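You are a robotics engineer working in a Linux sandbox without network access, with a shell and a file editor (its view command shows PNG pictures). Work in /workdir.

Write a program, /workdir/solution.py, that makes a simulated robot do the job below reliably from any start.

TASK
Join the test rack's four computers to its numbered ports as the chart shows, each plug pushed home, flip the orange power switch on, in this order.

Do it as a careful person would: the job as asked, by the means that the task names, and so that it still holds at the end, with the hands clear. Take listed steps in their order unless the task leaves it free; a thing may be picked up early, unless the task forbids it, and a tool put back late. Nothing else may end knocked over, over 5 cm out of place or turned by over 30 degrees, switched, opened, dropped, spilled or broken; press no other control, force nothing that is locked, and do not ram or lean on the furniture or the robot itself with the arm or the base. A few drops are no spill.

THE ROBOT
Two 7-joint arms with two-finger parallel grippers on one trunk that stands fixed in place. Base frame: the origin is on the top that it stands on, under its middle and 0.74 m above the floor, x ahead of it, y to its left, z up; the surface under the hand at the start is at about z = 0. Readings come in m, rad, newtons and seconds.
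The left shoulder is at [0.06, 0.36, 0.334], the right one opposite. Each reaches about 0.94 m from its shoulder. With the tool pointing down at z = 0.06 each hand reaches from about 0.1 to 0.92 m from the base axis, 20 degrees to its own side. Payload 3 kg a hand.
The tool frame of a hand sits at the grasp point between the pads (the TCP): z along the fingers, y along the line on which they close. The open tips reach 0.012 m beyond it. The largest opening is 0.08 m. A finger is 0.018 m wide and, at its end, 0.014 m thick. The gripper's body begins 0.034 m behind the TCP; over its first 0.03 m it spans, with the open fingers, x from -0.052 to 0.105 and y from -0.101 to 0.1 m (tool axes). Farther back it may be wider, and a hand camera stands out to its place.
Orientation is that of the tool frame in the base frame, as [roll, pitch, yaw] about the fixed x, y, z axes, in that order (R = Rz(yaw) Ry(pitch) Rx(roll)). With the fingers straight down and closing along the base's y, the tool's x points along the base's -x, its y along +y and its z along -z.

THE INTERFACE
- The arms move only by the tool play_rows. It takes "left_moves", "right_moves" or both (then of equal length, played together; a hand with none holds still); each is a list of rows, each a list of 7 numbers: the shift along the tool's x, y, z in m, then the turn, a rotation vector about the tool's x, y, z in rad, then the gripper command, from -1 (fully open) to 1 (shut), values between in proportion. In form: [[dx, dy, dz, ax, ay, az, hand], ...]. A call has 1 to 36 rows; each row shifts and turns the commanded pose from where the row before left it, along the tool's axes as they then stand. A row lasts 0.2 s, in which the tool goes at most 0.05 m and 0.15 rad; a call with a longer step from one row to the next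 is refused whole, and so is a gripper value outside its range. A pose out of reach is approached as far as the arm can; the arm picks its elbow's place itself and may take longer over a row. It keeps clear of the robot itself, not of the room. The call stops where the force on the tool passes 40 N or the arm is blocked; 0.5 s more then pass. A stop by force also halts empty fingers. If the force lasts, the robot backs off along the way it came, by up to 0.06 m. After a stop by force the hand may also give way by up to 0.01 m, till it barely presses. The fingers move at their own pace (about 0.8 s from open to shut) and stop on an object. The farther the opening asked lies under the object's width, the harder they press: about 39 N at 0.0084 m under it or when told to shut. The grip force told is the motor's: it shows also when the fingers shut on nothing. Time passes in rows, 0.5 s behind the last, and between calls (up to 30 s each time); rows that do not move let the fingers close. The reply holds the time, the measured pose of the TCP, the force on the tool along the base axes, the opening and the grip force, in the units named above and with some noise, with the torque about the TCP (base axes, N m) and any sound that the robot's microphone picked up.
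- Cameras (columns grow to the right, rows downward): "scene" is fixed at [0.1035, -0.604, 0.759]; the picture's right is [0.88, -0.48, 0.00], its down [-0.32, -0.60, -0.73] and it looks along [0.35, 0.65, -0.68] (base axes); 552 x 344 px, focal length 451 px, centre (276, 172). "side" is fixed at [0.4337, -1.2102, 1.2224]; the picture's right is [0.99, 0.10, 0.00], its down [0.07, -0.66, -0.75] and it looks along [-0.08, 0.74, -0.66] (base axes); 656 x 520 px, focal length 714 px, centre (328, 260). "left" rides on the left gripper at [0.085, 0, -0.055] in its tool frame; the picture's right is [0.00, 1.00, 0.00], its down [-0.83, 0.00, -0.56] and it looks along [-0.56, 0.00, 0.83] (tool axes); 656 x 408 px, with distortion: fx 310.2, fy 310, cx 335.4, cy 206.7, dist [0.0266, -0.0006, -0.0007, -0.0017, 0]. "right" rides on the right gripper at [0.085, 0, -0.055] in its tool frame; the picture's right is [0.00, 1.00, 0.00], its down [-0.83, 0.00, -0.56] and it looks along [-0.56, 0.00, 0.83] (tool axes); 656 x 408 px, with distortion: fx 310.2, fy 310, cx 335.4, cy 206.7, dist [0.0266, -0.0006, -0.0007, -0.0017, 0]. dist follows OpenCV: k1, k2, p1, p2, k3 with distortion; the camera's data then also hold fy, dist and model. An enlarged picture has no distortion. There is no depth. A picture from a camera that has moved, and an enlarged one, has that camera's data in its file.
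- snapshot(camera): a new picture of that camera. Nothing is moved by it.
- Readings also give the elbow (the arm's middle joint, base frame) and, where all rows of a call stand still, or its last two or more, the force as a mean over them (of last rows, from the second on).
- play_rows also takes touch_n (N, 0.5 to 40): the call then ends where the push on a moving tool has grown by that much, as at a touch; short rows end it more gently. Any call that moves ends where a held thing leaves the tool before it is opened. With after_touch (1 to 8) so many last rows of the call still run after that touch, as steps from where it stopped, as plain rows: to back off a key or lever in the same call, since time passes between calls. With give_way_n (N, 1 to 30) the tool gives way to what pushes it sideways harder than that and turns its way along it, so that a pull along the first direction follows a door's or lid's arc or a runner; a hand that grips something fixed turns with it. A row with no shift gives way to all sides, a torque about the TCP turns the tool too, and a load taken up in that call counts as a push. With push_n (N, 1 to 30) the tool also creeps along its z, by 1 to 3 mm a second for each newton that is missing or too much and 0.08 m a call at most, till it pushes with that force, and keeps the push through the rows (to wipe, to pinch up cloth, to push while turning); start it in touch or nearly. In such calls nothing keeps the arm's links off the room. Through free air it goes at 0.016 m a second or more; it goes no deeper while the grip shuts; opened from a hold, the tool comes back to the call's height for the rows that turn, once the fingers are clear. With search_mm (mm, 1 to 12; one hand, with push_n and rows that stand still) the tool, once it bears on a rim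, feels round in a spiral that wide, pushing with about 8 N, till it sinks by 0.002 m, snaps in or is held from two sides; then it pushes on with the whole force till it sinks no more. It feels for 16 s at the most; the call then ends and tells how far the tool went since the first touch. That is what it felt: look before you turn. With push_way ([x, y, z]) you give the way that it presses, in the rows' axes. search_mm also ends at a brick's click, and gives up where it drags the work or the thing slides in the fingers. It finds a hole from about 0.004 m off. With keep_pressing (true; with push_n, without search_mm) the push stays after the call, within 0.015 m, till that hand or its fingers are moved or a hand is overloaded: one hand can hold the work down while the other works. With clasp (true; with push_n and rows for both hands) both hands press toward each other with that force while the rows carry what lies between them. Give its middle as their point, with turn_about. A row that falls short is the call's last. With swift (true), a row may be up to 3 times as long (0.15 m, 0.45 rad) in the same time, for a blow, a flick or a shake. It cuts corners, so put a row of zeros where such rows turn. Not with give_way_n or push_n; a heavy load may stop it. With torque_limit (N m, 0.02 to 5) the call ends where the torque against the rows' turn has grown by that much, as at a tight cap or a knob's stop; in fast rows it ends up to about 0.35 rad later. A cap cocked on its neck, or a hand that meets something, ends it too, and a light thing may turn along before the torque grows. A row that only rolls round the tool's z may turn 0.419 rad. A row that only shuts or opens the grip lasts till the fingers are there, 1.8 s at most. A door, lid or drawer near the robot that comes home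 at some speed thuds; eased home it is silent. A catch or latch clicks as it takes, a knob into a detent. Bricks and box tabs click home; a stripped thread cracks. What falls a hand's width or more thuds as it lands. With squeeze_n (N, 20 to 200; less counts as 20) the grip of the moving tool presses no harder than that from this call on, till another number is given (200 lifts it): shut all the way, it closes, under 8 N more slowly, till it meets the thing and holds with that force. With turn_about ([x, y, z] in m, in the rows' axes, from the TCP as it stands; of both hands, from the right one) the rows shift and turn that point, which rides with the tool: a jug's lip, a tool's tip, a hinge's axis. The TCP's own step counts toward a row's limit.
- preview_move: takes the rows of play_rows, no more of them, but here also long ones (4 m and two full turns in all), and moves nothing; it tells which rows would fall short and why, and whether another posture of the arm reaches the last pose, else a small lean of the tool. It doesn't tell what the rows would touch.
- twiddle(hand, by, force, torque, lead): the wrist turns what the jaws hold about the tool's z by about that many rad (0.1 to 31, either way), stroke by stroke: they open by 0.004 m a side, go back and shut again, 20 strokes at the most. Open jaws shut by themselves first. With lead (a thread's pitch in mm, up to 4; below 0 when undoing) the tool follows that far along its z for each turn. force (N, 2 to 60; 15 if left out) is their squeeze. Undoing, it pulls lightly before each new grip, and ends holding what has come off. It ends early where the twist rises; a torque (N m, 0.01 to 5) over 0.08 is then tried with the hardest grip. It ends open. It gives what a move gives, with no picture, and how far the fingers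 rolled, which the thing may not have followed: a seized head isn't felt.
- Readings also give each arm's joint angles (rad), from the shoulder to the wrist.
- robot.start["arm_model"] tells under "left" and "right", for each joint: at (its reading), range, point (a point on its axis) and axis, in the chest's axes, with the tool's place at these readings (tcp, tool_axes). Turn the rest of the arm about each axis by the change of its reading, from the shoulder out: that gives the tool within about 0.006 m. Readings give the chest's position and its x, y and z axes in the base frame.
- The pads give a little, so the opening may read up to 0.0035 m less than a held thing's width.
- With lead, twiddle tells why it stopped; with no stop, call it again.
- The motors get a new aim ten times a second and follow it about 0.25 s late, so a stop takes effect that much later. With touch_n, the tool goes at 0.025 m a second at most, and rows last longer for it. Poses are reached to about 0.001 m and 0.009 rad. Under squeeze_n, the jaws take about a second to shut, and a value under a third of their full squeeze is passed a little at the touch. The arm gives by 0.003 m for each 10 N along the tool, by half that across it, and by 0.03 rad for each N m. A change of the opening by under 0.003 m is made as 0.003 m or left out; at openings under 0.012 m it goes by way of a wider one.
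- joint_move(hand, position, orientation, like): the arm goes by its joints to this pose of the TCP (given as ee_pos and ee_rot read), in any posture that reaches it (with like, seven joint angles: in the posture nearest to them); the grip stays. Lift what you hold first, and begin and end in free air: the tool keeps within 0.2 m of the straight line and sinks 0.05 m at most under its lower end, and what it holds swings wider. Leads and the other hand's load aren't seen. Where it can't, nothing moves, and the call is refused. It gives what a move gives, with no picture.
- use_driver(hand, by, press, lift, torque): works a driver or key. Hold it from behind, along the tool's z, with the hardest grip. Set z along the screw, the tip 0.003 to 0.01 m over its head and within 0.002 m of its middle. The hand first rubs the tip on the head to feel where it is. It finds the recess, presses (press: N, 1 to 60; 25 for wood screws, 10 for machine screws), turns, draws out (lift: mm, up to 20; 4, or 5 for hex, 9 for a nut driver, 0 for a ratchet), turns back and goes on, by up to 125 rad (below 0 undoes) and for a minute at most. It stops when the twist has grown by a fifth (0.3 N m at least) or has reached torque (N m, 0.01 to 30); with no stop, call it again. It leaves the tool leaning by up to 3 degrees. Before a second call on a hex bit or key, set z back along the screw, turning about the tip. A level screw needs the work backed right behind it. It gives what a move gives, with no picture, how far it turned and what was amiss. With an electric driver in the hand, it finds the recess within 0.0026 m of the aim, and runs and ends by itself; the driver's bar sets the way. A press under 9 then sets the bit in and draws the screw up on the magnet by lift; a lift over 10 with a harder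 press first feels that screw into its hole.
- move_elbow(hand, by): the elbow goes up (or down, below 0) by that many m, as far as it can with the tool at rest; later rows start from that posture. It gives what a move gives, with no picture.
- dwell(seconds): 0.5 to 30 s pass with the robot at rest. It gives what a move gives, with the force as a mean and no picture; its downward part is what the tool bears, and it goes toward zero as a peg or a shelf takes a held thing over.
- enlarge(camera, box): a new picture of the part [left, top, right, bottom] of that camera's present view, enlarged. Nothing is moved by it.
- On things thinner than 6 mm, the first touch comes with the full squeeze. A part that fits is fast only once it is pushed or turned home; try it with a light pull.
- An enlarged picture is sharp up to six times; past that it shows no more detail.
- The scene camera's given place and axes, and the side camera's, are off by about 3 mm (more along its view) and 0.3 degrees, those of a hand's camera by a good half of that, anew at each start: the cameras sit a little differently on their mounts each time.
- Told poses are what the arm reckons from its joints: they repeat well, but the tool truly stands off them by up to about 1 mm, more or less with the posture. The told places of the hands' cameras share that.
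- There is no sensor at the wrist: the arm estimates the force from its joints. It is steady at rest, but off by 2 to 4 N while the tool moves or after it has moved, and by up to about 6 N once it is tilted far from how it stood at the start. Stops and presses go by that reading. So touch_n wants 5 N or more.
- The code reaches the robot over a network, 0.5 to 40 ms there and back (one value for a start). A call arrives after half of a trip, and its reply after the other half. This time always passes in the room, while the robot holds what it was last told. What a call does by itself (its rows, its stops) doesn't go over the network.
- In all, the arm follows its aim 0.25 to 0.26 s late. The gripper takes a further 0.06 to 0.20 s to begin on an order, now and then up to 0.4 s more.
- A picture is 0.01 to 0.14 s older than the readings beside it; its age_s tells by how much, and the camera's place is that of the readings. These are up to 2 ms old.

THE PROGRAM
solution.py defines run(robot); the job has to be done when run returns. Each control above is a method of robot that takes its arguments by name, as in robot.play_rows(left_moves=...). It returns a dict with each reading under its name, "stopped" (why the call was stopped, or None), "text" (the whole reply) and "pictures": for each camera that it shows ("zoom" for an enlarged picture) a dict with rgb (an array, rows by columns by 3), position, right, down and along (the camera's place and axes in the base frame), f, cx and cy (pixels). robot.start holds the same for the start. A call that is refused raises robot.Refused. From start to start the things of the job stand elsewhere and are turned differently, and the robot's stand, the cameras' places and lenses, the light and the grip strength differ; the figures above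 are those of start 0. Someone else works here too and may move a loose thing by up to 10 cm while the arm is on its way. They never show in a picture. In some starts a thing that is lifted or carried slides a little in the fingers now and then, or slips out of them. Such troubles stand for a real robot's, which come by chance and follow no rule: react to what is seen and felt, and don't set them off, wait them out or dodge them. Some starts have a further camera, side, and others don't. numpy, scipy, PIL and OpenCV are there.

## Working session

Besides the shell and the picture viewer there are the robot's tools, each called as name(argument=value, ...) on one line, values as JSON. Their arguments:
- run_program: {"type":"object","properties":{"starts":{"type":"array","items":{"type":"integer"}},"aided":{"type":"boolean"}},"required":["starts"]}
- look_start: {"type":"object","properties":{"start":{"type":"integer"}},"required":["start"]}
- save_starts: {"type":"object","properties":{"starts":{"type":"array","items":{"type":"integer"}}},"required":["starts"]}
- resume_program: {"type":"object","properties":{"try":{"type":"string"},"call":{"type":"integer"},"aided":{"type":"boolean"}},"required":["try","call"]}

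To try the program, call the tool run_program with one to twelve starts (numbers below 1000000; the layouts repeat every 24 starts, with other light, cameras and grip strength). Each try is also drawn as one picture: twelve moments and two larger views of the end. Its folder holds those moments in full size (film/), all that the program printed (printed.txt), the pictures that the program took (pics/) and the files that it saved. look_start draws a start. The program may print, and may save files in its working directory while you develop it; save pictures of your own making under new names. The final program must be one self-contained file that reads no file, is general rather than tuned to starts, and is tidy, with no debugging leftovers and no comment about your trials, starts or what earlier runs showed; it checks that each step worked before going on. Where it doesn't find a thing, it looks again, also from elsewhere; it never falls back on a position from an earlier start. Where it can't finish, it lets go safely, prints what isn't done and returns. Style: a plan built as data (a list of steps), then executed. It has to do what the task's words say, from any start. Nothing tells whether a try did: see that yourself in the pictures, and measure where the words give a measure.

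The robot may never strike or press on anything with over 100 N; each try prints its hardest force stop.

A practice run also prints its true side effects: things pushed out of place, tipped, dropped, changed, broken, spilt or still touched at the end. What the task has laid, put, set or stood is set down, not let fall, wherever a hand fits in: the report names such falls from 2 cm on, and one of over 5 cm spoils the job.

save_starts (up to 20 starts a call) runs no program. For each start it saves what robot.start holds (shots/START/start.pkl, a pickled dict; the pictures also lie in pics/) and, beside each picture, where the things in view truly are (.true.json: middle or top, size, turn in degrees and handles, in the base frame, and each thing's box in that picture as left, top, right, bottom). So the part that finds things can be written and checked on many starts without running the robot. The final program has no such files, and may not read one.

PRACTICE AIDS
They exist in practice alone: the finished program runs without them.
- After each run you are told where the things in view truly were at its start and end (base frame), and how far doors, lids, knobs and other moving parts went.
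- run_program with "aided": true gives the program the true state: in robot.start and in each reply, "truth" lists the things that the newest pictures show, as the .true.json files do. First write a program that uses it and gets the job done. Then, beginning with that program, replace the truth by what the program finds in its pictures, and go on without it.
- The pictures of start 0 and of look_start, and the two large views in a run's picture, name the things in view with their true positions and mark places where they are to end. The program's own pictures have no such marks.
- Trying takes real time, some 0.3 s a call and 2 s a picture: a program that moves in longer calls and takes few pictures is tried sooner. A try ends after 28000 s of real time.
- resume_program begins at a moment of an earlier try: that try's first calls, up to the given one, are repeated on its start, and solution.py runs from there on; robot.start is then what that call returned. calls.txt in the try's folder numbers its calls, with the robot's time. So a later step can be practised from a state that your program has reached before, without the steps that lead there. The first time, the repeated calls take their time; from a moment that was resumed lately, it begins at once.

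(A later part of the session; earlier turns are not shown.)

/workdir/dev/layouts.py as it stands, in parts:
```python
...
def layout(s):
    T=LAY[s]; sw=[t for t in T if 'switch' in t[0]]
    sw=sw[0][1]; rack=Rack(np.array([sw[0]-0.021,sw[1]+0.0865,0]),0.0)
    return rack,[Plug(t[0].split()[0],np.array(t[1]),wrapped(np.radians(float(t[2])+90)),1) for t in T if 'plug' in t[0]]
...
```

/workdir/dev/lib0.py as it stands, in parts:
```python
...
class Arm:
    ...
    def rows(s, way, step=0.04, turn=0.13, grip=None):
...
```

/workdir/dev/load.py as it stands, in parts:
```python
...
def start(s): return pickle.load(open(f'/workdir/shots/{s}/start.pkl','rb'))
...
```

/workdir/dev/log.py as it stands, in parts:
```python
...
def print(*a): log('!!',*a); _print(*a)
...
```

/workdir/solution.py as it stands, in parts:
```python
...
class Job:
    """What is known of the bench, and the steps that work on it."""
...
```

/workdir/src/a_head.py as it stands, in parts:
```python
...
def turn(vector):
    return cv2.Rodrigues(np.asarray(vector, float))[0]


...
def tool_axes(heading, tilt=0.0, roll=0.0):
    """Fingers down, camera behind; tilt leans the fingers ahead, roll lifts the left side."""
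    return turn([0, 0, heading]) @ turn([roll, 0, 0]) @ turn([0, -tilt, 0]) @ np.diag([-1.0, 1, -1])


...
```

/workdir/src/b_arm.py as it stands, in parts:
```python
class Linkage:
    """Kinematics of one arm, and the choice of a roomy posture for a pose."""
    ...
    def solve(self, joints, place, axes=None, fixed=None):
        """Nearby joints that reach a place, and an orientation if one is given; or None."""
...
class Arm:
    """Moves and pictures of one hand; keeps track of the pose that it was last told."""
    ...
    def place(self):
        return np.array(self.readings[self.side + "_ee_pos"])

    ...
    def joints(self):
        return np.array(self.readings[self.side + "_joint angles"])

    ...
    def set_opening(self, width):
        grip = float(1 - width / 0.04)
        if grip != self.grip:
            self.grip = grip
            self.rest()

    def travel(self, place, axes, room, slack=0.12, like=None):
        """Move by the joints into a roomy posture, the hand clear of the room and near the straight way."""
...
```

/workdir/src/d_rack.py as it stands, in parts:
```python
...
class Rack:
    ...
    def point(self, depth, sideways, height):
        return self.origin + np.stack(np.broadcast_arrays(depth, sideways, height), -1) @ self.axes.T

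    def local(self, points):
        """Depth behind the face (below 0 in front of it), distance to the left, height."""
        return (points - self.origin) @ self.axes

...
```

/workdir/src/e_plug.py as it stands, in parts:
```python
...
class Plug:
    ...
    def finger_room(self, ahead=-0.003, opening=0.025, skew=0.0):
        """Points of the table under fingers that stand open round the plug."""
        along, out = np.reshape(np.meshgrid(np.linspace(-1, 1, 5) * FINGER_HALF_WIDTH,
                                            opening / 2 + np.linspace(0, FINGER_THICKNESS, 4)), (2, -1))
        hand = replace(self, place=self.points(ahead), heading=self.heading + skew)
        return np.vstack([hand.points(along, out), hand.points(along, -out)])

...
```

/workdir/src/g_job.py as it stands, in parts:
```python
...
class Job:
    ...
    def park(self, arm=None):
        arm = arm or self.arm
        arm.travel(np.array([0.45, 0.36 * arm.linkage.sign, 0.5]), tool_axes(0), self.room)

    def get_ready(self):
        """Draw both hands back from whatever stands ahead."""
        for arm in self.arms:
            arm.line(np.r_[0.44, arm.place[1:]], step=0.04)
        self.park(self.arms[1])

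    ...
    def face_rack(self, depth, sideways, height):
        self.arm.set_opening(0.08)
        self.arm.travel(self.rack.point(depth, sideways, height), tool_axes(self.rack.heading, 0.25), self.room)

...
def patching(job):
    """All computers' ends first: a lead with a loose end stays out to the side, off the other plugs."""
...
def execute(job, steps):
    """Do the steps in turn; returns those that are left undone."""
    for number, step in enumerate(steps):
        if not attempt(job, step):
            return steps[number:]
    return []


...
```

```bash
cd /workdir && cat src/f_room.py
```

```text
class Room:
    """Boxes that the hand has to keep off, as (low corner, high corner) in the rack's axes."""

    def __init__(self, rack, seated=(), known=True):
        self.rack = rack
        boxes = [([-0.003, -0.26, -1], [0.2, 0.26, 0.025]), ([0, -0.25, -1], [0.2, 0.25, RACK_TOP]),
                 ([0.012, -0.11, -1], [0.2, 0.11, SWITCH_TOP]), ([0.14, -1, -1], [1, 1, 0.38]),
                 ([-1, -1, -1], [1, -0.33, 0.055]), ([-1, 0.33, -1], [1, 1, 0.055])]
        for jack in seated:
            sideways = JACK_SIDEWAYS[jack]
            boxes.append(([-0.036, sideways - 0.007, 0.03], [0, sideways + 0.007, JACK_HEIGHT + 0.006]))
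        if not known:
            boxes.append(([-1, -1, -1], [1, 1, 0.12]))
        self.low, self.high = np.swapaxes(boxes, 0, 1)

    def clearance(self, place, axes, opening):
        """Least distance from the hand to the boxes, and from its body to what lies on the table."""
        points = self.rack.local(place + np.vstack([HAND_BODY, finger_points(opening)]) @ axes.T)
        boxes = np.maximum(self.low - points[:, None], points[:, None] - self.high).max(2).min()
        return min(boxes, points[:len(HAND_BODY), 2].min() - PLUG_HEIGHT)


@dataclass
class Grasp:
    """How the hand takes a plug: its turn against the plug's heading, its lean, and the fingers' place."""
    skew: float
    tilt: float
    roll: float
    ahead: float
    opening: float
    camera_ahead: bool

    @property
    def shows_contacts(self):
        return self.camera_ahead or self.tilt - 30 * self.ahead < 0.36

    def axes(self, heading, roll=0.0):
        return tool_axes(heading, self.tilt, roll) @ turn(np.pi * self.camera_ahead * UP)

    def pose(self, plug):
        axes = self.axes(plug.heading + self.skew, self.roll)
        tips = (finger_points(self.opening) @ axes.T)[:, 2].min()
        height = max(0.0165, 0.002 - tips)
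        return plug.points(self.ahead) * [1, 1, 0] + height * UP - 0.008 * axes[:, 2] * [1, 1, 0], axes

    def penalty(self, plug, others, room):
        """Grows for a leaning or turned hand and for fingers near other plugs; infinite if it cannot be."""
        fingers = plug.finger_room(self.ahead, self.opening, self.skew)
        gap = min((other.distance(fingers).min() for other in others if other is not plug), default=1.0)
        clear = room.clearance(*self.pose(plug), self.opening)
        if gap < 0.001 or clear < 0.003:
            return np.inf
        return (16 * self.skew ** 2 + 4 * (self.tilt - 0.1) ** 2 + 4 * abs(self.roll) + 0.7 * self.camera_ahead
                + 100 * abs(self.ahead + 0.003) + 100 * max(0, 0.025 - self.opening)
                + 300 * max(0, PLUG_GAP - gap) + 200 * max(0, 0.006 - clear))


GRASPS = [Grasp(skew, tilt, roll, ahead, opening + 0.02 * abs(skew), camera_ahead)
          for skew in (0, 0.2, -0.2, 0.4, -0.4) for tilt in (0.05, 0.25, 0.45) for roll in (0, 0.12, -0.12)
          for ahead in (-0.003, -0.007, 0.001) for opening in (0.025, 0.021) for camera_ahead in (False, True)]


def possible_grasps(plug, plugs, room):
    """(penalty, grasp) of all grasps for which there is room, the best first."""
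    near = [other for other in plugs if np.linalg.norm(other.place - plug.place) < 0.07]
    rated = [(grasp.penalty(plug, near, room), grasp) for grasp in GRASPS]
    return sorted((item for item in rated if item[0] < np.inf), key=lambda item: item[0])


def good_place(plug, rack, keep_clear):
    depth, sideways, _ = rack.local(plug.place)
    return WORK_DEPTHS[0] < depth < WORK_DEPTHS[1] and abs(sideways) < 0.2 and not plug.touches(keep_clear)


def free_places(plug, plugs, rack, keep_clear, cover, other_end):
    """The plug at places to which it could be carried, the best first; cover tells where leads lie."""
    rated = []
    for ahead, left in product(np.arange(-0.06, 0.15, 0.008), np.arange(-0.12, 0.125, 0.008)):
        moved = replace(plug, place=plug.points(ahead, left))
        if (good_place(moved, rack, keep_clear) and np.linalg.norm(moved.place - other_end) < LEAD_SPAN
                and not any(moved.crowds(other) for other in plugs
                            if other is not plug and np.linalg.norm(other.place - moved.place) < 0.07)):
            outline = moved.outline()
            crossed = np.mean(cover(outline) * (plug.distance(outline) > PLUG_GAP))
            rated.append((np.hypot(ahead, left) + max(0, -ahead) + crossed, moved))
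    return [moved for _, moved in sorted(rated, key=lambda item: item[0])]


@dataclass
class Stroke:
    """The shut fingers are set down behind a plug, or on it where they do not fit, and drawn back."""
    cost: float
    first: tuple
    last: tuple
    on_top: bool
    swept: np.ndarray
    blockers: list


def edge_pose(point, height, heading, tilt):
    """Pose of the shut hand whose fingers' lowest edge lies over that point."""
    axes = tool_axes(heading, tilt)
    return np.r_[point[:2], height] - axes @ [FINGER_HALF_WIDTH, 0, FINGER_TIP], axes


def possible_strokes(plug, plugs, room, keep_clear):
    """The strokes that bring a plug to a good place, the best first."""
    others, strokes = [other for other in plugs if other is not plug], []
    tips = np.reshape(np.meshgrid(np.linspace(0, 2 * FINGER_HALF_WIDTH, 4),
                                  np.linspace(-1, 1, 7) * FINGER_THICKNESS, 0), (3, -1)).T
    for heading in room.rack.heading + 0.2 * np.arange(-15, 16):
        frame, ahead = turn([0, 0, heading]), level(heading)
        length = next((length for length in np.arange(0.012, 0.15, 0.003)
                       if good_place(plug.shifted(-length * ahead), room.rack, keep_clear)), None)
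        if length is None:
            continue
        swept = np.vstack([plug.outline() - way * ahead for way in np.linspace(0.004, length, 12)]
                          + [plug.finger_room() - length * ahead])
        blockers = [other for other in others if other.touches(swept)]
        for lane in (0, 0.009, -0.009):
            middle = plug.points(-0.002) + lane * frame[:, 1]
            outline = (plug.outline() - middle) @ frame
            behind = outline[abs(outline[:, 1]) < FINGER_THICKNESS + 0.002, 0].max()
            for lack, tilt in product((0, 0.0015, 0.003, 0.005, 0.008, 0.011, 0.014), (0.1, 0.3, 0.5)):
                edge = middle + (behind + 0.004 + 0.005 * tilt - lack) * ahead
                first = edge_pose(edge, HOOK_HEIGHT, heading, tilt)
                if (room.clearance(*first, 0) > 0.002 and (lack < 0.004 or tilt > 0.2)
                        and all(other.distance(edge + tips @ frame.T).min() > 0.002 for other in others)):
                    last = edge_pose(middle + (min(behind, 0.009) - length) * ahead, 0.005, heading,
                                     max(0.1, tilt - 7 * length))
                    cost = (20 * length + 2 * np.cos(heading - plug.heading) ** 2 + 20 * abs(lane) + 300 * lack
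                            + 2 * len(blockers) + (heading - room.rack.heading) ** 2)
                    strokes.append(Stroke(cost, first, last, lack > 0.002, swept, blockers))
                    break
    return sorted(strokes, key=lambda stroke: stroke.cost)
```

```bash
cd /workdir && cat src/g_job.py
```

```text
def raised(place, height=CARRY_HEIGHT):
    return np.r_[place[:2], height]


class Job:
    """What is known of the bench, and the steps that work on it."""

    def __init__(self, robot):
        readings = dict(robot.start)
        self.arms = [Arm(robot, readings, side) for side in ("right", "left")]
        self.arm, self.rack, self.sight = self.arms[0], None, None
        self.wiring, self.seated = {}, {}
        self.taken_from = None
        self.failures = 0

    @property
    def room(self):
        if self.rack is None:
            return Room(Rack(np.array([0.38, 0.0, 0.0]), 0.0), known=False)
        return Room(self.rack, self.seated)

    def use(self, arm):
        if arm is not self.arm:
            self.park()
            self.arm = arm

    def park(self, arm=None):
        arm = arm or self.arm
        arm.travel(np.array([0.45, 0.36 * arm.linkage.sign, 0.5]), tool_axes(0), self.room)

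    def get_ready(self):
        """Draw both hands back from whatever stands ahead."""
        for arm in self.arms:
            arm.line(np.r_[0.44, arm.place[1:]], step=0.04)
        self.park(self.arms[1])

    # Looking

    def locate_rack(self):
        """Search for the rack, then measure it from both sides and from the middle."""
        arm, self.rack = self.arm, None
        for sideways in (0.05, 0.15, -0.05, 0.25):
            arm.travel(np.array([0.29, sideways, 0.17]), tool_axes(0, 0.25), self.room)
            view = arm.look()
            self.rack = find_rack(view)
            if self.rack:
                break
        else:
            raise Trouble("the rack's jacks are not to be seen")
        shots = [((arm.place, arm.axes), self.rack.spot_jacks(view))]
        for depth, sideways, height in ((-0.1, 0.14, 0.125), (-0.1, -0.14, 0.125), (-0.14, 0, 0.2)):
            self.face_rack(depth, sideways, height)
            shots.append(((arm.place, arm.axes), self.rack.spot_jacks(arm.look())))
        self.rack = fit_rack(self.rack, arm.camera, shots)

    def face_rack(self, depth, sideways, height):
        self.arm.set_opening(0.08)
        self.arm.travel(self.rack.point(depth, sideways, height), tool_axes(self.rack.heading, 0.25), self.room)

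    def read_wiring(self):
        """Read the rack's labels, then find them at the ends of the chart's lines."""
        arm, rack, labels = self.arm, self.rack, []
        self.face_rack(-0.125, 0, 0.17 + 0.01 * self.failures)
        for jacks in (COMPUTER_JACKS[:2], PORT_JACKS, COMPUTER_JACKS[2:]):
            view = arm.look_closer(rack.point(0, JACK_SIDEWAYS[list(jacks)].mean(), 0.058), 240)
            labels += [rack_label(view, rack, jack) for jack in jacks]
        sideways, height = ((-0.04, 0.45), (-0.12, 0.47), (0.04, 0.47), (-0.04, 0.5))[self.failures % 4]
        arm.travel(rack.point(-0.055, sideways, height), tool_axes(rack.heading, 0.35), self.room)
        self.wiring = read_chart(arm.look(), rack, labels)

    def loose_plugs(self, colours):
        """Look down on the table, from several places if need be, till the loose plugs of those colours show."""
        wanted = sum(2 - list(self.seated.values()).count(colour) for colour in colours)
        best = (-1, None, [])
        for depth, sideways in ((-0.1, 0), (-0.13, -0.1), (-0.13, 0.1), (-0.06, 0)):
            self.arm.travel(self.rack.point(depth, sideways, 0.27), tool_axes(self.rack.heading, -0.42), self.room)
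            self.arm.set_opening(0.08)
            sight = Sight(self.arm.look())
            plugs = sight.plugs(self.rack, self.seated)
            best = max(best, (sum(plug.colour in colours for plug in plugs), sight, plugs), key=lambda item: item[0])
            if best[0] >= wanted:
                break
        _, self.sight, plugs = best
        return sorted(plugs, key=lambda plug: -self.rack.local(plug.place)[0])

    # Moving loose plugs

    def make_room(self):
        """Draw away the plugs that lie so near the rack that the hand cannot take them."""
        for _ in range(16):
            plugs = self.loose_plugs(self.wiring)
            near = [plug for plug in plugs if min(grasp.penalty(plug, [], self.room) for grasp in GRASPS) > 0.45]
            if not near:
                return
            self.shift(near[0], plugs)

    def shift(self, plug, plugs, keep_clear=NOWHERE, waiting=()):
        """Bring a plug to a good place off those points, or first a plug that lies in its way."""
        if not self.carry(plug, plugs, keep_clear):
            strokes = [stroke for stroke in possible_strokes(plug, plugs, self.room, keep_clear)
                       if not any(other in waiting for other in stroke.blockers)]
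            ways = [(*self.easiest(stroke.first, stroke.last, stroke.cost), stroke) for stroke in strokes[:6]]
            cost, arm, postures, stroke = min(ways, key=lambda way: way[0], default=[np.inf] * 4)
            if cost == np.inf:
                raise Trouble(f"the fingers cannot get at a {plug.colour} plug")
            if stroke.blockers:
                self.shift(stroke.blockers[0], plugs, np.vstack([keep_clear, stroke.swept]), (*waiting, plug))
            else:
                self.use(arm)
                self.draw_back(stroke, postures[0])

    def easiest(self, first, last, penalty):
        """(cost, arm, postures) of the easiest way from one pose to another."""
        ways = []
        for arm in self.arms:
            cost, postures = arm.linkage.chain(first, last)
            ways.append((cost + penalty + 2 * (arm.side == "left") + 0.5 * (arm is not self.arm), arm, postures))
        return min(ways, key=lambda way: way[0])

    def draw_back(self, stroke, posture):
        arm, (first, axes), (last, last_axes) = self.arm, stroke.first, stroke.last
        back = (last - first) * [1, 1, 0] / np.linalg.norm((last - first)[:2])
        arm.set_opening(0)
        arm.travel(raised(first + 0.02 * back), axes, self.room, like=posture)
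        arm.line(first + 0.014 * UP, step=0.012)
        if arm.line(first, step=0.002, touch_n=6)["stopped"] and arm.place[2] > first[2] + 0.002:
            if not stroke.on_top:
                raise Trouble("something is in the fingers' way")
            arm.line(arm.aim - 0.002 * UP)
            last, last_axes = arm.aim + 0.024 * back, axes
        arm.line(last, last_axes, step=0.005, touch_n=15)
        arm.line(arm.aim - 0.004 * back + 0.004 * UP)
        arm.line(raised(arm.aim))

    def carry(self, plug, plugs, keep_clear):
        """Carry a plug to a free place, if the hand can take it; tells whether it did."""
        if min((penalty for penalty, _ in possible_grasps(plug, plugs, self.room)), default=np.inf) > 1:
            return False
        ends = [other.place for other in plugs if other.colour == plug.colour and other is not plug]
        ends += [self.rack.jack(jack) for jack in self.wiring[plug.colour]]
        loops = self.loop_areas([colour for colour in self.wiring if colour != plug.colour])
        for avoided in (np.vstack([keep_clear, loops]), keep_clear):
            for moved in free_places(plug, plugs, self.rack, avoided, self.sight.cover, ends[0])[:12:4]:
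                shift = moved.place - plug.place
                way = self.best_way(plug, plugs, lambda grasp: grasp.pose(plug.shifted(shift)))
                if way[0] < np.inf:
                    self.take(plug, plugs, *way[1:])
                    self.taken_from = self.taken_from[0] + shift, self.taken_from[1]
                    self.let_go()
                    return True
        return False

    def loop_areas(self, colours):
        return np.vstack([self.rack.loop_area(self.wiring[colour]) for colour in colours])

    def best_way(self, plug, plugs, goal):
        """(cost, arm, postures, grasp) of the easiest way to take a plug to the pose that goal gives for a grasp."""
        best, tried = (np.inf, None, None, None), set()
        for penalty, grasp in possible_grasps(plug, plugs, self.room):
            kind, last = (grasp.skew, grasp.tilt, grasp.roll, grasp.camera_ahead), goal(grasp)
            if penalty + 0.8 < best[0] and kind not in tried and last is not None:
                tried.add(kind)
                best = min(best, (*self.easiest(grasp.pose(plug), last, penalty), grasp), key=lambda way: way[0])
        return best

    def take(self, plug, plugs, arm, postures, grasp):
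        """Look at a plug from close above, grip it by its sides and lift it."""
        self.use(arm)
        place, axes = grasp.pose(plug)
        arm.set_opening(grasp.opening)
        arm.travel(raised(place), axes, self.room, like=postures[0])
        seen = Sight(arm.look()).fit(plug, 0.012, np.pi)
        place, axes = grasp.pose(seen)
        if (seen.score < 0.65 or abs(wrapped(seen.heading - plug.heading)) > 0.3
                or self.room.clearance(place, axes, grasp.opening) < 0):
            raise Trouble(f"the {plug.colour} plug is not where it was seen")
        arm.line(place + 0.03 * UP, axes, step=0.012)
        arm.line(place + 0.014 * UP, step=0.008)
        if arm.line(place, step=0.003, touch_n=7)["stopped"] and arm.place[2] > place[2] + 0.003:
            raise Trouble(f"something is in the fingers' way at the {plug.colour} plug")
        self.taken_from = arm.place, axes
        arm.set_opening(0)
        arm.line(raised(place), step=0.012)
        if not 0.012 < arm.opening < 0.0148:
            raise Trouble(f"the {plug.colour} plug is not held by its sides")

    def let_go(self):
        """Set a held plug down on its place, and lift the hand."""
        arm = self.arm
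        if self.taken_from is not None and arm.opening > 0.002:
            place, axes = self.taken_from
            arm.line(raised(arm.aim), step=0.01)
            arm.travel(raised(place), axes, self.room, slack=0.015)
            arm.line(place + 0.022 * UP, step=0.012)
            arm.line(place, step=0.003, touch_n=6)
            arm.set_opening(arm.opening + 0.008)
        self.taken_from = None
        if arm.place[2] < CARRY_HEIGHT - 0.003:
            arm.line(raised(arm.aim), step=0.01)

    # Plugging in

    def hand_at(self, jack, grasp, depth, height):
        return self.rack.point(depth, JACK_SIDEWAYS[jack], height), grasp.axes(self.rack.heading)

    def choose_plug(self, colour, jack):
        """The plug for a jack, all loose plugs and the way to bring it there; moves what hinders that."""
        def goal(grasp):
            return self.hand_at(jack, grasp, -0.015, 0.058) if grasp.shows_contacts else None

        closing = colour in self.seated.values()
        stuck = self.failures >= 2 and self.failures % 2 == 0
        for count in range(8):
            plugs = self.loose_plugs([colour])
            own = [plug for plug in plugs if plug.colour == colour]
            if not own:
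                raise Trouble(f"no loose {colour} plug is to be seen")
            loop = self.loop_areas([colour])
            under = [plug for plug in plugs if plug not in own and plug.touches(loop)]
            if closing and count < 4 and any(self.carry(plug, plugs, loop) for plug in under):
                continue
            ways = [(self.best_way(plug, plugs, goal), 3 * number, plug) for number, plug in enumerate(own)]
            way, _, plug = min(ways, key=lambda item: item[0][0] + item[1])
            if way[0] < np.inf and not stuck:
                return plug, plugs, way[1:]
            self.shift(plug, plugs, plug.outline())
            stuck = False
        raise Trouble(f"the hand cannot take a {colour} plug")

    def plug_in(self, colour, jack):
        plug, plugs, (arm, postures, grasp) = self.choose_plug(colour, jack)
        self.take(plug, plugs, arm, postures, grasp)
        above_plug = self.taken_from[0][2] - PLUG_HEIGHT / 2
        arm.travel(*self.hand_at(jack, grasp, -STAND_OFF, CARRY_HEIGHT), self.room, slack=0.015, like=postures[1])
        arm.line(*self.hand_at(jack, grasp, -STAND_OFF, JACK_HEIGHT + above_plug))
        arm.rest()
        middle = arm.place + (0.008 * np.sin(grasp.tilt) - grasp.ahead) * self.rack.inward - above_plug * UP
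        held = held_plug(arm.look_closer(middle, 300), colour, middle, self.rack.axes)
        if held is None or arm.opening < 0.011:
            raise Trouble(f"the {colour} plug has slipped")
        self.insert(colour, jack, *held)

    def insert(self, colour, jack, middle, plug_axes):
        """Line the held plug up with the jack, bring it in and push it home."""
        arm, rack = self.arm, self.rack
        nose = arm.axes.T @ (middle + NOSE_TIP * plug_axes[:, 0] - arm.place)
        error = turn_between(plug_axes, rack.axes)
        for share in np.linspace(1, 0, 11):
            axes = turn(share * error) @ arm.axes
            place = rack.jack(jack) - axes @ nose
            if ((1 - share) * np.linalg.norm(error) < 0.06
                    and Room(rack).clearance(place + SEATED_DEPTH * rack.inward, axes, PLUG_WIDTH) > 0):
                break
        else:
            raise Trouble(f"the {colour} plug sits badly in the fingers")
        arm.line(place - 0.02 * rack.inward, axes, step=0.01)
        arm.line(place - 0.005 * rack.inward, step=0.008)
        arm.latched = False
        arm.line(place + 0.004 * rack.inward, step=0.002, touch_n=7)
        self.push_home(colour, jack, nose)

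    def push_home(self, colour, jack, nose):
        """Push, harder and rocking if need be, till the latch snaps; then let go, or else draw the plug out."""
        arm, rack = self.arm, self.rack
        inward = (arm.axes.T @ rack.inward).tolist()

        def depth():
            return rack.local(arm.place + arm.axes @ nose)[0]

        arm.rest(3, push_n=22, search_mm=4, push_way=inward)
        if not arm.latched:
            arm.rest(3, push_n=30, search_mm=5, push_way=inward)
        for axis, step in ((rack.left, 0.02), (UP, 0.01)):
            if not arm.latched and depth() > 0.003:
                spin = step * arm.axes.T @ axis
                arm.play([[0, 0, 0, *(sign * spin).tolist(), arm.grip] for sign in [-1] * 4 + [1] * 8 + [-1] * 4],
                         push_n=24, push_way=inward, turn_about=nose.tolist())
                arm.rest(3, push_n=24, search_mm=1, push_way=inward)
        if arm.latched and depth() > SEATED_DEPTH / 2:
            self.seated[jack], self.taken_from = colour, None
            self.release()
            return
        for _ in range(3):
            if depth() > -0.01:
                arm.line(arm.aim - (depth() + 0.02) * rack.inward, step=0.002)
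        if depth() > -0.01:
            self.taken_from = None
            self.release()
        raise Trouble(f"the {colour} plug did not go home")

    def release(self):
        """Open round a plug that sits in its jack, and leave it upward."""
        arm = self.arm
        arm.set_opening(0.018)
        arm.line(arm.aim + 0.022 * UP, step=0.008)
        arm.line(arm.aim - 0.025 * self.rack.inward + 0.005 * UP)

    def check_plugs(self):
        """See that every plug is home; push in again or plug in anew those that are not."""
        arm, rack, amiss = self.arm, self.rack, []
        self.face_rack(-0.11, 0, 0.19)
        colours = {jack: colour for colour, jacks in self.wiring.items() for jack in jacks}
        for jacks in (COMPUTER_JACKS[:2], PORT_JACKS, COMPUTER_JACKS[2:]):
            sight = Sight(arm.look_closer(rack.point(-0.015, JACK_SIDEWAYS[list(jacks)].mean(), JACK_HEIGHT), 240))
            amiss += [(jack, out) for jack in jacks if jack in colours
                      and ((out := sight.standing_out(colours[jack], rack, jack)) is None or out > 0.003)]
        for jack, _ in amiss:
            self.seated.pop(jack, None)
        if amiss:
            raise Trouble("a plug is not home")

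    # The switch

    def spot_switch(self):
        """Depth and sideways place of the orange knob on the rack's top."""
        rack, size, scale = self.rack, (500, 160), 5e-4
        self.arm.travel(rack.point(-0.04, 0, 0.24), tool_axes(rack.heading, -0.1), self.room)
        self.arm.set_opening(0.08)
        view, middle = self.arm.look(), rack.point(0.04, 0, SWITCH_TOP - 0.005)
        top = view.flatten(view.rgb.astype(np.float32), middle, -rack.left, -rack.inward, size, scale)
        hue, saturation, _ = cv2.split(cv2.cvtColor(cv2.GaussianBlur(top, (0, 0), 2), cv2.COLOR_RGB2HSV))
        knob = np.argwhere((abs(hue - 26) < 14) & (saturation > 0.5))
        if len(knob) < 200:
            raise Trouble("the orange switch is not to be seen")
        row, column = (np.median(knob, 0) - np.array(size[::-1]) / 2) * scale
        return rack.local(middle - column * rack.left - row * rack.inward)[:2]

    def switch_on(self):
        """Slide the orange switch over with the shut fingers, and see that it has gone over."""
        arm, rack = self.arm, self.rack
        depth, sideways = self.spot_switch()
        if depth < SWITCH_MIDWAY:
            arm.set_opening(0)
            arm.travel(rack.point(depth - 0.026, sideways, 0.135), tool_axes(rack.heading), self.room)
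            arm.line(rack.point(depth - 0.024, sideways, RACK_TOP + 0.0155), step=0.008, touch_n=8)
            arm.line(arm.aim + 0.029 * rack.inward, step=0.003, touch_n=12)
            arm.line(arm.aim - 0.006 * rack.inward + 0.04 * UP)
            if self.spot_switch()[0] < SWITCH_MIDWAY:
                raise Trouble("the switch has not gone over")


@dataclass
class Step:
    name: str
    action: callable
    arguments: tuple = ()


def preparation(job):
    return [Step("get ready", job.get_ready), Step("locate the rack", job.locate_rack),
            Step("read the chart", job.read_wiring)]


def patching(job):
    """All computers' ends first: a lead with a loose end stays out to the side, off the other plugs."""
    leads = sorted(job.wiring, key=lambda colour: np.ptp(JACK_SIDEWAYS[list(job.wiring[colour])]))
    return [Step("make room", job.make_room),
            *[Step(f"plug the {colour} lead into its {end}", job.plug_in, (colour, job.wiring[colour][number]))
              for number, end in enumerate(("computer", "port")) for colour in leads],
            Step("check the plugs", job.check_plugs), Step("switch on", job.switch_on)]


def attempt(job, step):
    """Do one step, trying again after trouble; tells whether it was done."""
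    for job.failures in range(ATTEMPTS):
        try:
            step.action(*step.arguments)
            return True
        except Trouble as trouble:
            print(f"{step.name}: {trouble}")
        try:
            job.let_go()
        except Trouble as trouble:
            print(f"letting go: {trouble}")
    return False


def execute(job, steps):
    """Do the steps in turn; returns those that are left undone."""
    for number, step in enumerate(steps):
        if not attempt(job, step):
            return steps[number:]
    return []


def run(robot):
    job = Job(robot)
    undone = execute(job, preparation(job)) or execute(job, patching(job))
    undone += execute(job, [Step("move the hand clear", job.park)])
    if undone:
        print("Not done:", "; ".join(step.name for step in undone))
```

```bash
cd /workdir && cat dev/log.py dev/build.sh dev/load.py dev/vm.py dev/mkexp.py dev/layouts.py dev/t_plan.py dev/t_lay.py; ls runs/014_start0 | head -80
```

```text
# ---- development wrapper ----
import pickle, builtins, traceback
_LOG=open('log.txt','w'); _N=[0]; _print=builtins.print
def log(*a): _print(*a,file=_LOG,flush=True)
def print(*a): log('!!',*a); _print(*a)
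def _truth(arm):
    T=arm.readings.get('truth') or []
    return ' '.join('%s(%.0f,%.0f,%.0f|%s,%s)'%(t['name'][0],*np.array(t['centre'])*1e3,'%.0f'%np.degrees(wrapped(np.radians((t['yaw'] or 0)+90))),t['tilt']) for t in sorted(T,key=lambda t:(t['name'],-t['centre'][0])) if 'plug' in t['name'])
_call=Arm.call
def call(self,control,**kw):
    try: r=_call(self,control,**kw)
    except Trouble as e: log('  REFUSED',self.side[0],e,np.round(kw.get('position',0),3),np.round(kw.get('like',0),2)); raise
    if control not in('snapshot','enlarge','preview_move'):
        ex=[l for l in r['text'].split('\n') if not l.startswith(('left_','right_','time','chest','left joints','right joints','stops so far','stopped'))]
        st=r['stopped'] or ''
        st='TOUCH' if 'as much as was asked' in st else st[:110] and 'STOP '+st[:110]
        log(f"  {r['time']:.0f} {self.side[0]} {control[:5]}",' '.join('%.1f'%v for v in self.place*1e3),'F',' '.join('%.0f'%v for v in self.force),'w%.1f'%(self.opening*1e3),
              np.round(self.joints,1).tolist() if control=='joint_move' else '',st,*[e[:200] for e in ex])
    return r
Arm.call=call
def _keep(fn,tag):
    def f(self,*a,**k):
        view=fn(self,*a,**k); import sys; name=f'v{_N[0]:03d}_{sys._getframe(1).f_code.co_name}'; _N[0]+=1
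        pickle.dump({'rgb':view.rgb,'place':view.place,'axes':view.axes,'focal':view.focal,'centre':view.centre,'distortion':view.distortion,
                 'side':self.side,'tcp':self.place,'tool':self.axes,'opening':self.opening,'truth':self.readings.get('truth'),'args':a,
                 'rack':_JOB and _JOB[0].rack and (_JOB[0].rack.origin,_JOB[0].rack.heading),'seated':_JOB and dict(_JOB[0].seated),'change':self.camera.change},open(name+'.pkl','wb'))
        log('  PIC',name,_truth(self)); return view
    return f
Arm.look=_keep(Arm.look,''); Arm.look_closer=_keep(Arm.look_closer,'')
_JOB=[]
def _fmt(x):
    if isinstance(x,Plug): return '%s(%.0f,%.0f|%.0f|%.2f)'%(x.colour[0],*x.place[:2]*1e3,np.degrees(x.heading),x.score)
    if isinstance(x,Grasp): return 'G(sk%.1f t%.2f r%.2f a%.0f o%.0f%s)'%(x.skew,x.tilt,x.roll,x.ahead*1e3,x.opening*1e3,' REV'*x.camera_ahead)
    if isinstance(x,Arm): return x.side
    if isinstance(x,Stroke): return 'S(%.1f %s->%s top%d)'%(x.cost,(x.first[0]*1e3).round(),(x.last[0]*1e3).round(),x.on_top)
    if isinstance(x,Rack): return 'Rack(%.1f,%.1f,%.4f)'%(*x.origin[:2]*1e3,x.heading)
    if isinstance(x,(list,tuple)): return '['+' '.join(map(_fmt,x))+']'
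    if isinstance(x,np.ndarray): return ('rot'+str(Rotation.from_matrix(x).as_rotvec().round(3)) if x.shape==(3,3) else str(x.round(4)) if x.size<=3 else '.')
    if isinstance(x,float): return '%.4f'%x
    return str(x)[:60] if isinstance(x,(str,int,dict,type(None))) else '.'
def _trace(owner,name,args=True,result=True):
    fn=getattr(owner,name) if owner else globals()[name]
    def f(*a,**k):
        if owner is Job and not _JOB: _JOB.append(a[0])
        if args: log('>',name,*[_fmt(x)[:90] for x in a[1:] if not (isinstance(x,list) and x and isinstance(x[0],Plug))])
        r=fn(*a,**k)
        if result: log('<',name,_fmt(r))
        return r
    f.__name__=name
    setattr(owner,name,f) if owner else globals().__setitem__(name,f)
for _n in 'get_ready locate_rack read_wiring make_room shift draw_back plug_in take insert let_go switch_on check_plugs'.split():
    if hasattr(Job,_n): _trace(Job,_n,True,False)
for _n in 'loose_plugs spot_switch carry'.split():
    if hasattr(Job,_n): _trace(Job,_n,False,True)
for _n in 'held_plug find_rack fit_rack read_chart'.split(): _trace(None,_n,False,True)
_trace(Sight,'standing_out',False,True)
_run=run
def run(robot):
    try: _run(robot)
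    except Exception: print(traceback.format_exc())
    if _JOB: log('END',_JOB[0].seated); _print('END',len(_JOB[0].seated),'seated, t=%.0f'%_JOB[0].arm.readings['time'])
#!/bin/bash
cd /workdir; cat src/[a-z]_*.py "$@" > solution.py; python -c "import ast;ast.parse(open('/workdir/solution.py').read())"; wc -l solution.py
import pickle, glob, sys, time
import numpy as np
np.set_printoptions(precision=3, suppress=True, linewidth=170)
for f in sorted(glob.glob('/workdir/src/[a-z]_*.py')): exec(compile(open(f).read(), f, 'exec'))
def start(s): return pickle.load(open(f'/workdir/shots/{s}/start.pkl','rb'))
def vload(f):
    d=pickle.load(open(f,'rb')); v=View.__new__(View)
    for k in ('rgb','place','axes','focal','centre','distortion'): setattr(v,k,d[k])
    return v,d
def show(name,im): cv2.imwrite('/workdir/tmp/'+name+'.png', im[:,:,::-1] if im.ndim==3 else im)
import sys
exec(open('/workdir/dev/load.py').read())
out=sys.argv[1]; cols=int(sys.argv[2]); ims=[]
for f in sys.argv[3:]:
    v,d=vload(f); im=cv2.resize(v.rgb,(656,408)).copy(); cv2.putText(im,f.split('/')[-2][3:]+' '+f.split('/')[-1][:-4],(5,18),0,0.55,(255,255,255),1); ims.append(im)
while len(ims)%cols: ims.append(ims[0]*0)
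show(out,np.vstack([np.hstack(ims[i:i+cols]) for i in range(0,len(ims),cols)]))
"""mkexp.py exp.py start : solution.py = src + log + embedded start + experiment (for resume_program)"""
import sys,pickle,base64,glob,zlib,numpy as np
st=pickle.load(open(f'/workdir/shots/{sys.argv[2]}/start.pkl','rb'))
st={k:v for k,v in st.items() if k!='truth'}
st['pictures']={k:{kk:(vv.tolist() if isinstance(vv,np.ndarray) and kk!='rgb' else vv) for kk,vv in v.items()} for k,v in st['pictures'].items() if k in('left','right')}
for v in st['pictures'].values(): v['rgb']=(v['rgb'].shape,v['rgb'].tobytes())
blob=base64.b64encode(zlib.compress(pickle.dumps(st))).decode()
s=''.join(open(f).read() for f in sorted(glob.glob('/workdir/src/[a-z]_*.py')))+open('/workdir/dev/log.py').read()
s+=f'''
import base64,zlib
def resumed(robot):
    st=pickle.loads(zlib.decompress(base64.b64decode("{blob}")))
    for v in st['pictures'].values():
        v['rgb']=np.frombuffer(v['rgb'][1],np.uint8).reshape(v['rgb'][0])
        for k in ('position','right','down','along'): v[k]=np.array(v[k])
    class R:
        start=st; Refused=robot.Refused
        def __getattr__(self,n): return getattr(robot,n)
    job=Job(R()); _JOB.append(job)
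    job.arm.readings.update(robot.start)
    job.arm.call('dwell',seconds=0.5)
    for arm in job.arms: arm.aim_at_present_pose(); arm.grip=1.0 if arm.opening<0.016 else float(1-arm.opening/0.04)
    return job
def true_plugs(arm,colour=''):
    return [t for t in arm.readings['truth'] if 'plug' in t['name'] and colour in t['name']]
'''+open(sys.argv[1]).read()
open('/workdir/solution.py','w').write(s)
exec(open('/workdir/dev/load.py').read())
LAY=pickle.load(open('/workdir/tmp/L.pkl','rb'))
def layout(s):
    T=LAY[s]; sw=[t for t in T if 'switch' in t[0]]
    sw=sw[0][1]; rack=Rack(np.array([sw[0]-0.021,sw[1]+0.0865,0]),0.0)
    return rack,[Plug(t[0].split()[0],np.array(t[1]),wrapped(np.radians(float(t[2])+90)),1) for t in T if 'plug' in t[0]]
COL={'red':(220,40,40),'yellow':(200,170,0),'green':(30,160,50),'blue':(40,80,220)}
def draw(rack,P,title='',k=850):
    im=np.full((int(0.30*k),int(0.6*k),3),235,np.uint8)
    px=lambda p:np.round(np.stack([(0.3-(p[...,1]-rack.origin[1]))*k,(0.43-p[...,0])*k],-1)).astype(np.int32)
    cv2.line(im,px(rack.point(0,.25,0)),px(rack.point(0,-.25,0)),(0,0,0),2); cv2.line(im,px(rack.point(-.108,.3,0)),px(rack.point(-.108,-.3,0)),(180,180,180),1)
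    for j in range(10): cv2.circle(im,px(rack.jack(j)),3,(90,0,120),-1)
    for y in (.36,-.36): cv2.circle(im,px(np.array([.06,y,0])),int(.33*k),(150,200,200),1)
    for p in P:
        cv2.fillPoly(im,[px(p.points([-.0175,-.01,.0105,.0105,-.01,-.0175],[.003,.007,.007,-.007,-.007,-.003]))],COL[p.colour])
        cv2.polylines(im,[px(p.points([.0105,.0235,.0235,.0105],[.006,.006,-.006,-.006]))],True,(90,90,90))
        cv2.polylines(im,[px(p.points([-.0175,-.1]))],False,COL[p.colour],2)
    cv2.putText(im,title,(4,im.shape[0]-8),0,0.5,(0,0,0),1); im[-1]=0; im[:,-1]=0
    return im
if __name__=='__main__':
    ims=[draw(*layout(s),f'{s} yc={layout(s)[0].origin[1]:.3f} n={len(layout(s)[1])}',640) for s in range(24)]
    show('a',np.vstack([np.hstack(ims[i*4:i*4+4]) for i in range(6)]))
__name__='x'
exec(open('/workdir/dev/layouts.py').read())
class Fake:
    class Refused(Exception): pass
    def __init__(s,n): s.start=start(n)
W={'red': (0, 6), 'yellow': (1, 2), 'green': (9, 4), 'blue': (8, 7)}
for s in map(int,sys.argv[1:]):
    rack,P=layout(s); job=Job(Fake(s)); job.rack=rack
    for p in sorted(P,key=lambda p:(p.colour,-p.place[0])):
        t=time.time(); inner=p.place[0]==max(q.place[0] for q in P if q.colour==p.colour)
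        c,arm,g,post=job.best_way(p,P,W[p.colour][0 if inner else 1])
        if arm is None: continue
        K=arm.linkage; arm.readings[arm.side+'_width']=0.025
        ov=K.chain(*[(rack.point(-0.1,0,0.27),tool_axes(0,-0.42))]*2)[1][0]; pk=K.chain(*[(np.array([0.45,0.36*K.sign,0.43]),tool_axes(0))]*2)[1][0]
        n=[arm.stations(a,b,job.room,sl) for a,b,sl in ((pk,post[0],0.12),(ov,post[0],0.12),(post[0],post[1],0.015),(post[1],ov,0.12))]
        print(s,p.colour[0],p.place[:2],'%4.0f'%np.degrees(p.heading),'%.1f'%c,arm.side[0],g.skew,g.tilt,g.roll,"REV" if g.camera_ahead else "",post[0].round(1),post[1].round(1),[x and len(x) for x in n],'%.1fs'%(time.time()-t))
print(pk)
exec(open('/workdir/dev/load.py').read()); exec(open('/workdir/dev/layouts.py').read().split("if __name__")[0])
for s in range(24):
    rack,plugs=layout(s)[:2]
    print('%2d yc%4.0f'%(s,rack.origin[1]*1e3),' '.join('%s(%4.0f,%4.0f|%4.0f)'%(p.colour[0],*rack.local(p.place)[:2]*1e3,np.degrees(p.heading)) for p in sorted(plugs,key=lambda p:('yellow red blue green'.split().index(p.colour),-p.place[0]))))
calls.txt
film
film.png
log.txt
pics
printed.txt
solution.py
v000_survey.pkl
v001_survey.pkl
v002_survey.pkl
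v003_survey.pkl
v004_survey.pkl
v005_survey.pkl
v006_loose_plugs.pkl
v007_loose_plugs.pkl
v008_loose_plugs.pkl
v009_loose_plugs.pkl
v010_loose_plugs.pkl
v011_loose_plugs.pkl
v012_loose_plugs.pkl
v013_loose_plugs.pkl
v014_take.pkl
v015_loose_plugs.pkl
v016_take.pkl
v017_seat.pkl
v018_loose_plugs.pkl
v019_take.pkl
v020_seat.pkl
v021_loose_plugs.pkl
v022_take.pkl
v023_seat.pkl
v024_loose_plugs.pkl
v025_take.pkl
v026_seat.pkl
v027_loose_plugs.pkl
v028_take.pkl
v029_seat.pkl
v030_loose_plugs.pkl
v031_take.pkl
v032_seat.pkl
v033_loose_plugs.pkl
v034_take.pkl
v035_seat.pkl
v036_loose_plugs.pkl
v037_loose_plugs.pkl
v038_loose_plugs.pkl
v039_loose_plugs.pkl
v040_loose_plugs.pkl
v041_loose_plugs.pkl
v042_take.pkl
v043_seat.pkl
```

View /workdir/start0/pics/000_scene.png

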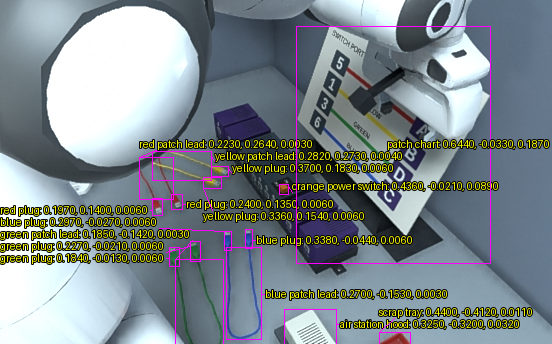

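```bash
cd /workdir && cat > dev/t_flow.py <<'EOF'
"""offline flow test: ideal kinematics, stubbed perception"""
__name__='x'
exec(open('/workdir/dev/layouts.py').read())
import traceback
W={'red': (0, 6), 'yellow': (1, 2), 'green': (9, 4), 'blue': (8, 7)}
VERB='-v' in sys.argv
class Fake:
    class Refused(Exception): pass
    def __init__(s,n):
        s.start=start(n); s.r={k:v for k,v in s.start.items() if k not in('pictures','truth')}; s.r['text']=''; s.r['stopped']=None; s.calls=0; s.K={a:Linkage(s.start,a) for a in('left','right')}; s.worst=0
    def set(s,side,p,R,j=None):
        s.r[side+'_ee_pos']=list(p); s.r[side+'_ee_rot']=list(Rotation.from_matrix(R).as_euler('xyz'))
        if j is None:
            j=s.K[side].solve(np.array(s.r[side+'_joint angles']),p,R)
            if j is None: print('   !! line unreachable',side,p); j=s.r[side+'_joint angles']
        s.r[side+'_joint angles']=list(j)
    def joint_move(s,hand,position,orientation,like):
        s.calls+=1; s.set(hand,np.array(position),Rotation.from_euler('xyz',orientation).as_matrix(),like); return dict(s.r,text='')
    def play_rows(s,left_moves=None,right_moves=None,**o):
        s.calls+=1; side='left' if left_moves else 'right'; rows=left_moves or right_moves
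        p=np.array(s.r[side+'_ee_pos']); R=Rotation.from_euler('xyz',s.r[side+'_ee_rot']).as_matrix()
        assert len(rows)<=36
        for r in rows:
            assert np.linalg.norm(r[:3])<=.05 and np.linalg.norm(r[3:6])<=.15 and abs(r[6])<=1,r
            p=p+R@r[:3]; R=R@turn(r[3:6])
        if 'search_mm' in o: p=p+R@np.array(o['push_way'])*0.0085
        s.set(side,p,R); s.r[side+'_width']=max(0.013 if s.job.taken_from is not None else 0,(1-rows[-1][6])*.04)
        return dict(s.r,text='snap' if 'search_mm' in o else '')
def run_one(s):
    rack,P=layout(s); F=Fake(s); job=Job(F); F.job=job; ev=[]
    class S:
        def __init__(self,v=None): pass
        def cover(self,pts): return np.zeros(len(pts))
        def fit(self,plug,*a): return plug
    globals()['Sight']=S; globals()['held_plug']=lambda v,c,m,a:(m,a)
    Arm.look=lambda self:None; Arm.look_closer=lambda self,*a:None
    def loose(colours):
        job.arm.travel(job.rack.point(-0.1,0, 0.27), tool_axes(job.rack.heading, -0.42), job.room); job.arm.set_opening(0.08); job.sight=S()
        return sorted(P,key=lambda p:-p.place[0])
    job.loose_plugs=loose
    take=job.take; cur=[None]
    def take2(plug,*a):
        cur[0]=plug; g=a[-1]; take(plug,*a); cur.append(job.taken_from[0]); ev.append('%s%s%s'%(plug.colour[0],'L'*(job.arm.side=='left'),'r'*g.camera_ahead))
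        if VERB: print('  take',plug.colour,rack.local(plug.place),np.degrees(plug.heading).round(),job.arm.side,g)
    job.take=take2
    lg=job.let_go
    def lg2():
        if job.taken_from is not None: cur[0].place=cur[0].place+(job.taken_from[0]-cur[-1])*[1,1,0]; ev[-1]='('+ev[-1]+')'
        lg()
    job.let_go=lg2
    rel=job.release
    def rel2(): P.remove(cur[0]); rel()
    job.release=rel2
    sh=job.shift; tgt=[]
    def sh2(plug,*a): tgt.append(plug); sh(plug,*a)
    job.shift=sh2
    db=job.draw_back
    def db2(st,post):
        db(st,post); d=(st.swept[-40:].mean(0)-tgt[-1].finger_room().mean(0))*[1,1,0]
        if st.on_top: d*=0.012/np.linalg.norm(d)
        tgt[-1].place=tgt[-1].place+d; ev.append('[%s%s%s]'%(tgt[-1].colour[0],'L'*(job.arm.side=='left'),'^'*st.on_top))
        if VERB: print('  stroke',tgt[-1].colour,rack.local(tgt[-1].place),d,st.cost)
    job.draw_back=db2
    job.get_ready(); job.arm.travel(np.array([0.29, .05, 0.17]), tool_axes(0, 0.25), job.room); job.rack=rack; job.wiring=W
    for a in ((-0.1, 0.14, 0.125), (-0.1, -0.14, 0.125), (-0.14, 0, 0.2),(-0.125, 0, 0.17)): job.face_rack(*a)
    job.arm.travel(rack.point(-0.055, -.04,.45), tool_axes(rack.heading, 0.35), job.room)
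    t=time.time(); und=execute(job,patching(job)[:-2])
    job.face_rack(-0.11, 0, 0.19); job.arm.travel(rack.point(-0.04, 0, 0.24), tool_axes(rack.heading, -0.1), job.room); job.park()
    print(s,'UNDONE' if und else 'ok',' '.join(ev),'calls',F.calls,'%.0fs'%(time.time()-t),flush=True)
ATTEMPTS=1
for s in [int(a) for a in sys.argv[1:] if a!='-v']:
    try: run_one(s)
    except Exception: print(s,traceback.format_exc()[-900:])
EOF
export OMP_NUM_THREADS=1 OPENBLAS_NUM_THREADS=1; (timeout 550 python dev/t_flow.py 0 1 2 3 4 5 6 7 8 9 10 11 > tmp/f1.txt 2>&1 &  timeout 550 python dev/t_flow.py 12 13 14 15 16 17 18 19 20 21 22 23 > tmp/f2.txt 2>&1; wait); cat tmp/f1.txt tmp/f2.txt
```

```text
0 ok [y] [y] (b) [b] y b g rr (r) y (g) b g rr calls 238 11s
1 ok [b] [b] (r) [y] [y] yr b g rr yr (g) b g rr calls 238 13s
2 ok [b] [b] (y) [y] yr b g rr (r) yr (g) b g rr calls 242 13s
3 ok [y] [y] (b) [b] (g) [g] yr b g rr yr b g rr calls 232 13s
4 ok [g] [g^] (r) [y] [y] [g] (b) [b] yr b g rr (r) yr (g) b g rr calls 281 17s
5 ok (b) [b] (y) [y] yr b g rr yr b g rr calls 219 12s
   !! line unreachable right [ 0.199 -0.127  0.074]
   !! line unreachable right [ 0.199 -0.127  0.074]
   !! line unreachable right [ 0.175 -0.132  0.074]
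   !! line unreachable right [ 0.175 -0.132  0.074]
6 ok [y] [y^] [y] (b) [b] yr b g rr yr (g) b g rr calls 238 16s
7 ok (b) [b] (y) yr b g rr (rr) yr b g rr calls 222 16s
8 ok [b] [b] (r) [y] [y] yr b g rr yr b g rr calls 220 15s
   !! line unreachable right [ 0.292 -0.166  0.074]
9 ok [b] [b] (y) [y] yr b g rr yr (g) b g rr calls 228 12s
make room: the arm finds no way to that pose
letting go: the arm finds no way to that pose
10 UNDONE (r) [y] [y] ((b)) calls 57 8s
11 ok [b] [b] (r) [y] [y] yr b g rr yr b g rr calls 221 14s
12 ok [b] [b] (y) [y] yr b g rr (rr) yr b g rr calls 227 20s
13 ok (y) [y] (g) (b) [b] yr b g rr yr b g rr calls 229 13s
14 ok [y] [y^] [y] (b) [b] yr b g rr (r) yr b g rr calls 233 12s
15 ok [y] [y] [b] [b] y b g rr yr (g) b g rr calls 219 11s
16 ok [b] [b^] [b] (y) [y] yr b g rr (r) yr (g) b g rr calls 249 13s
   !! line unreachable right [ 0.193 -0.097  0.074]
17 ok [b] [b] (y) [y] yr b g r yr (g) b g rr calls 225 12s
18 ok (b) [b] yr b g rr (rr) yr (g) b g rr calls 222 18s
19 ok [b] [b^] [b] (y) [y] y b g rr (r) y b g rr calls 237 13s
20 ok (y) [y] (b) [b] yr b [g] g rr (b) yr (g) b g rr calls 256 13s
21 ok (b) [b] (y) y b g rr (r) y (g) b g rr calls 241 11s
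22 ok [b^] [b] (g) [b] [y] [y] yr b g rr (r) yr b g rr calls 242 15s
23 ok [b] [b] yr b g rr (r) yr b g rr calls 200 8s
```

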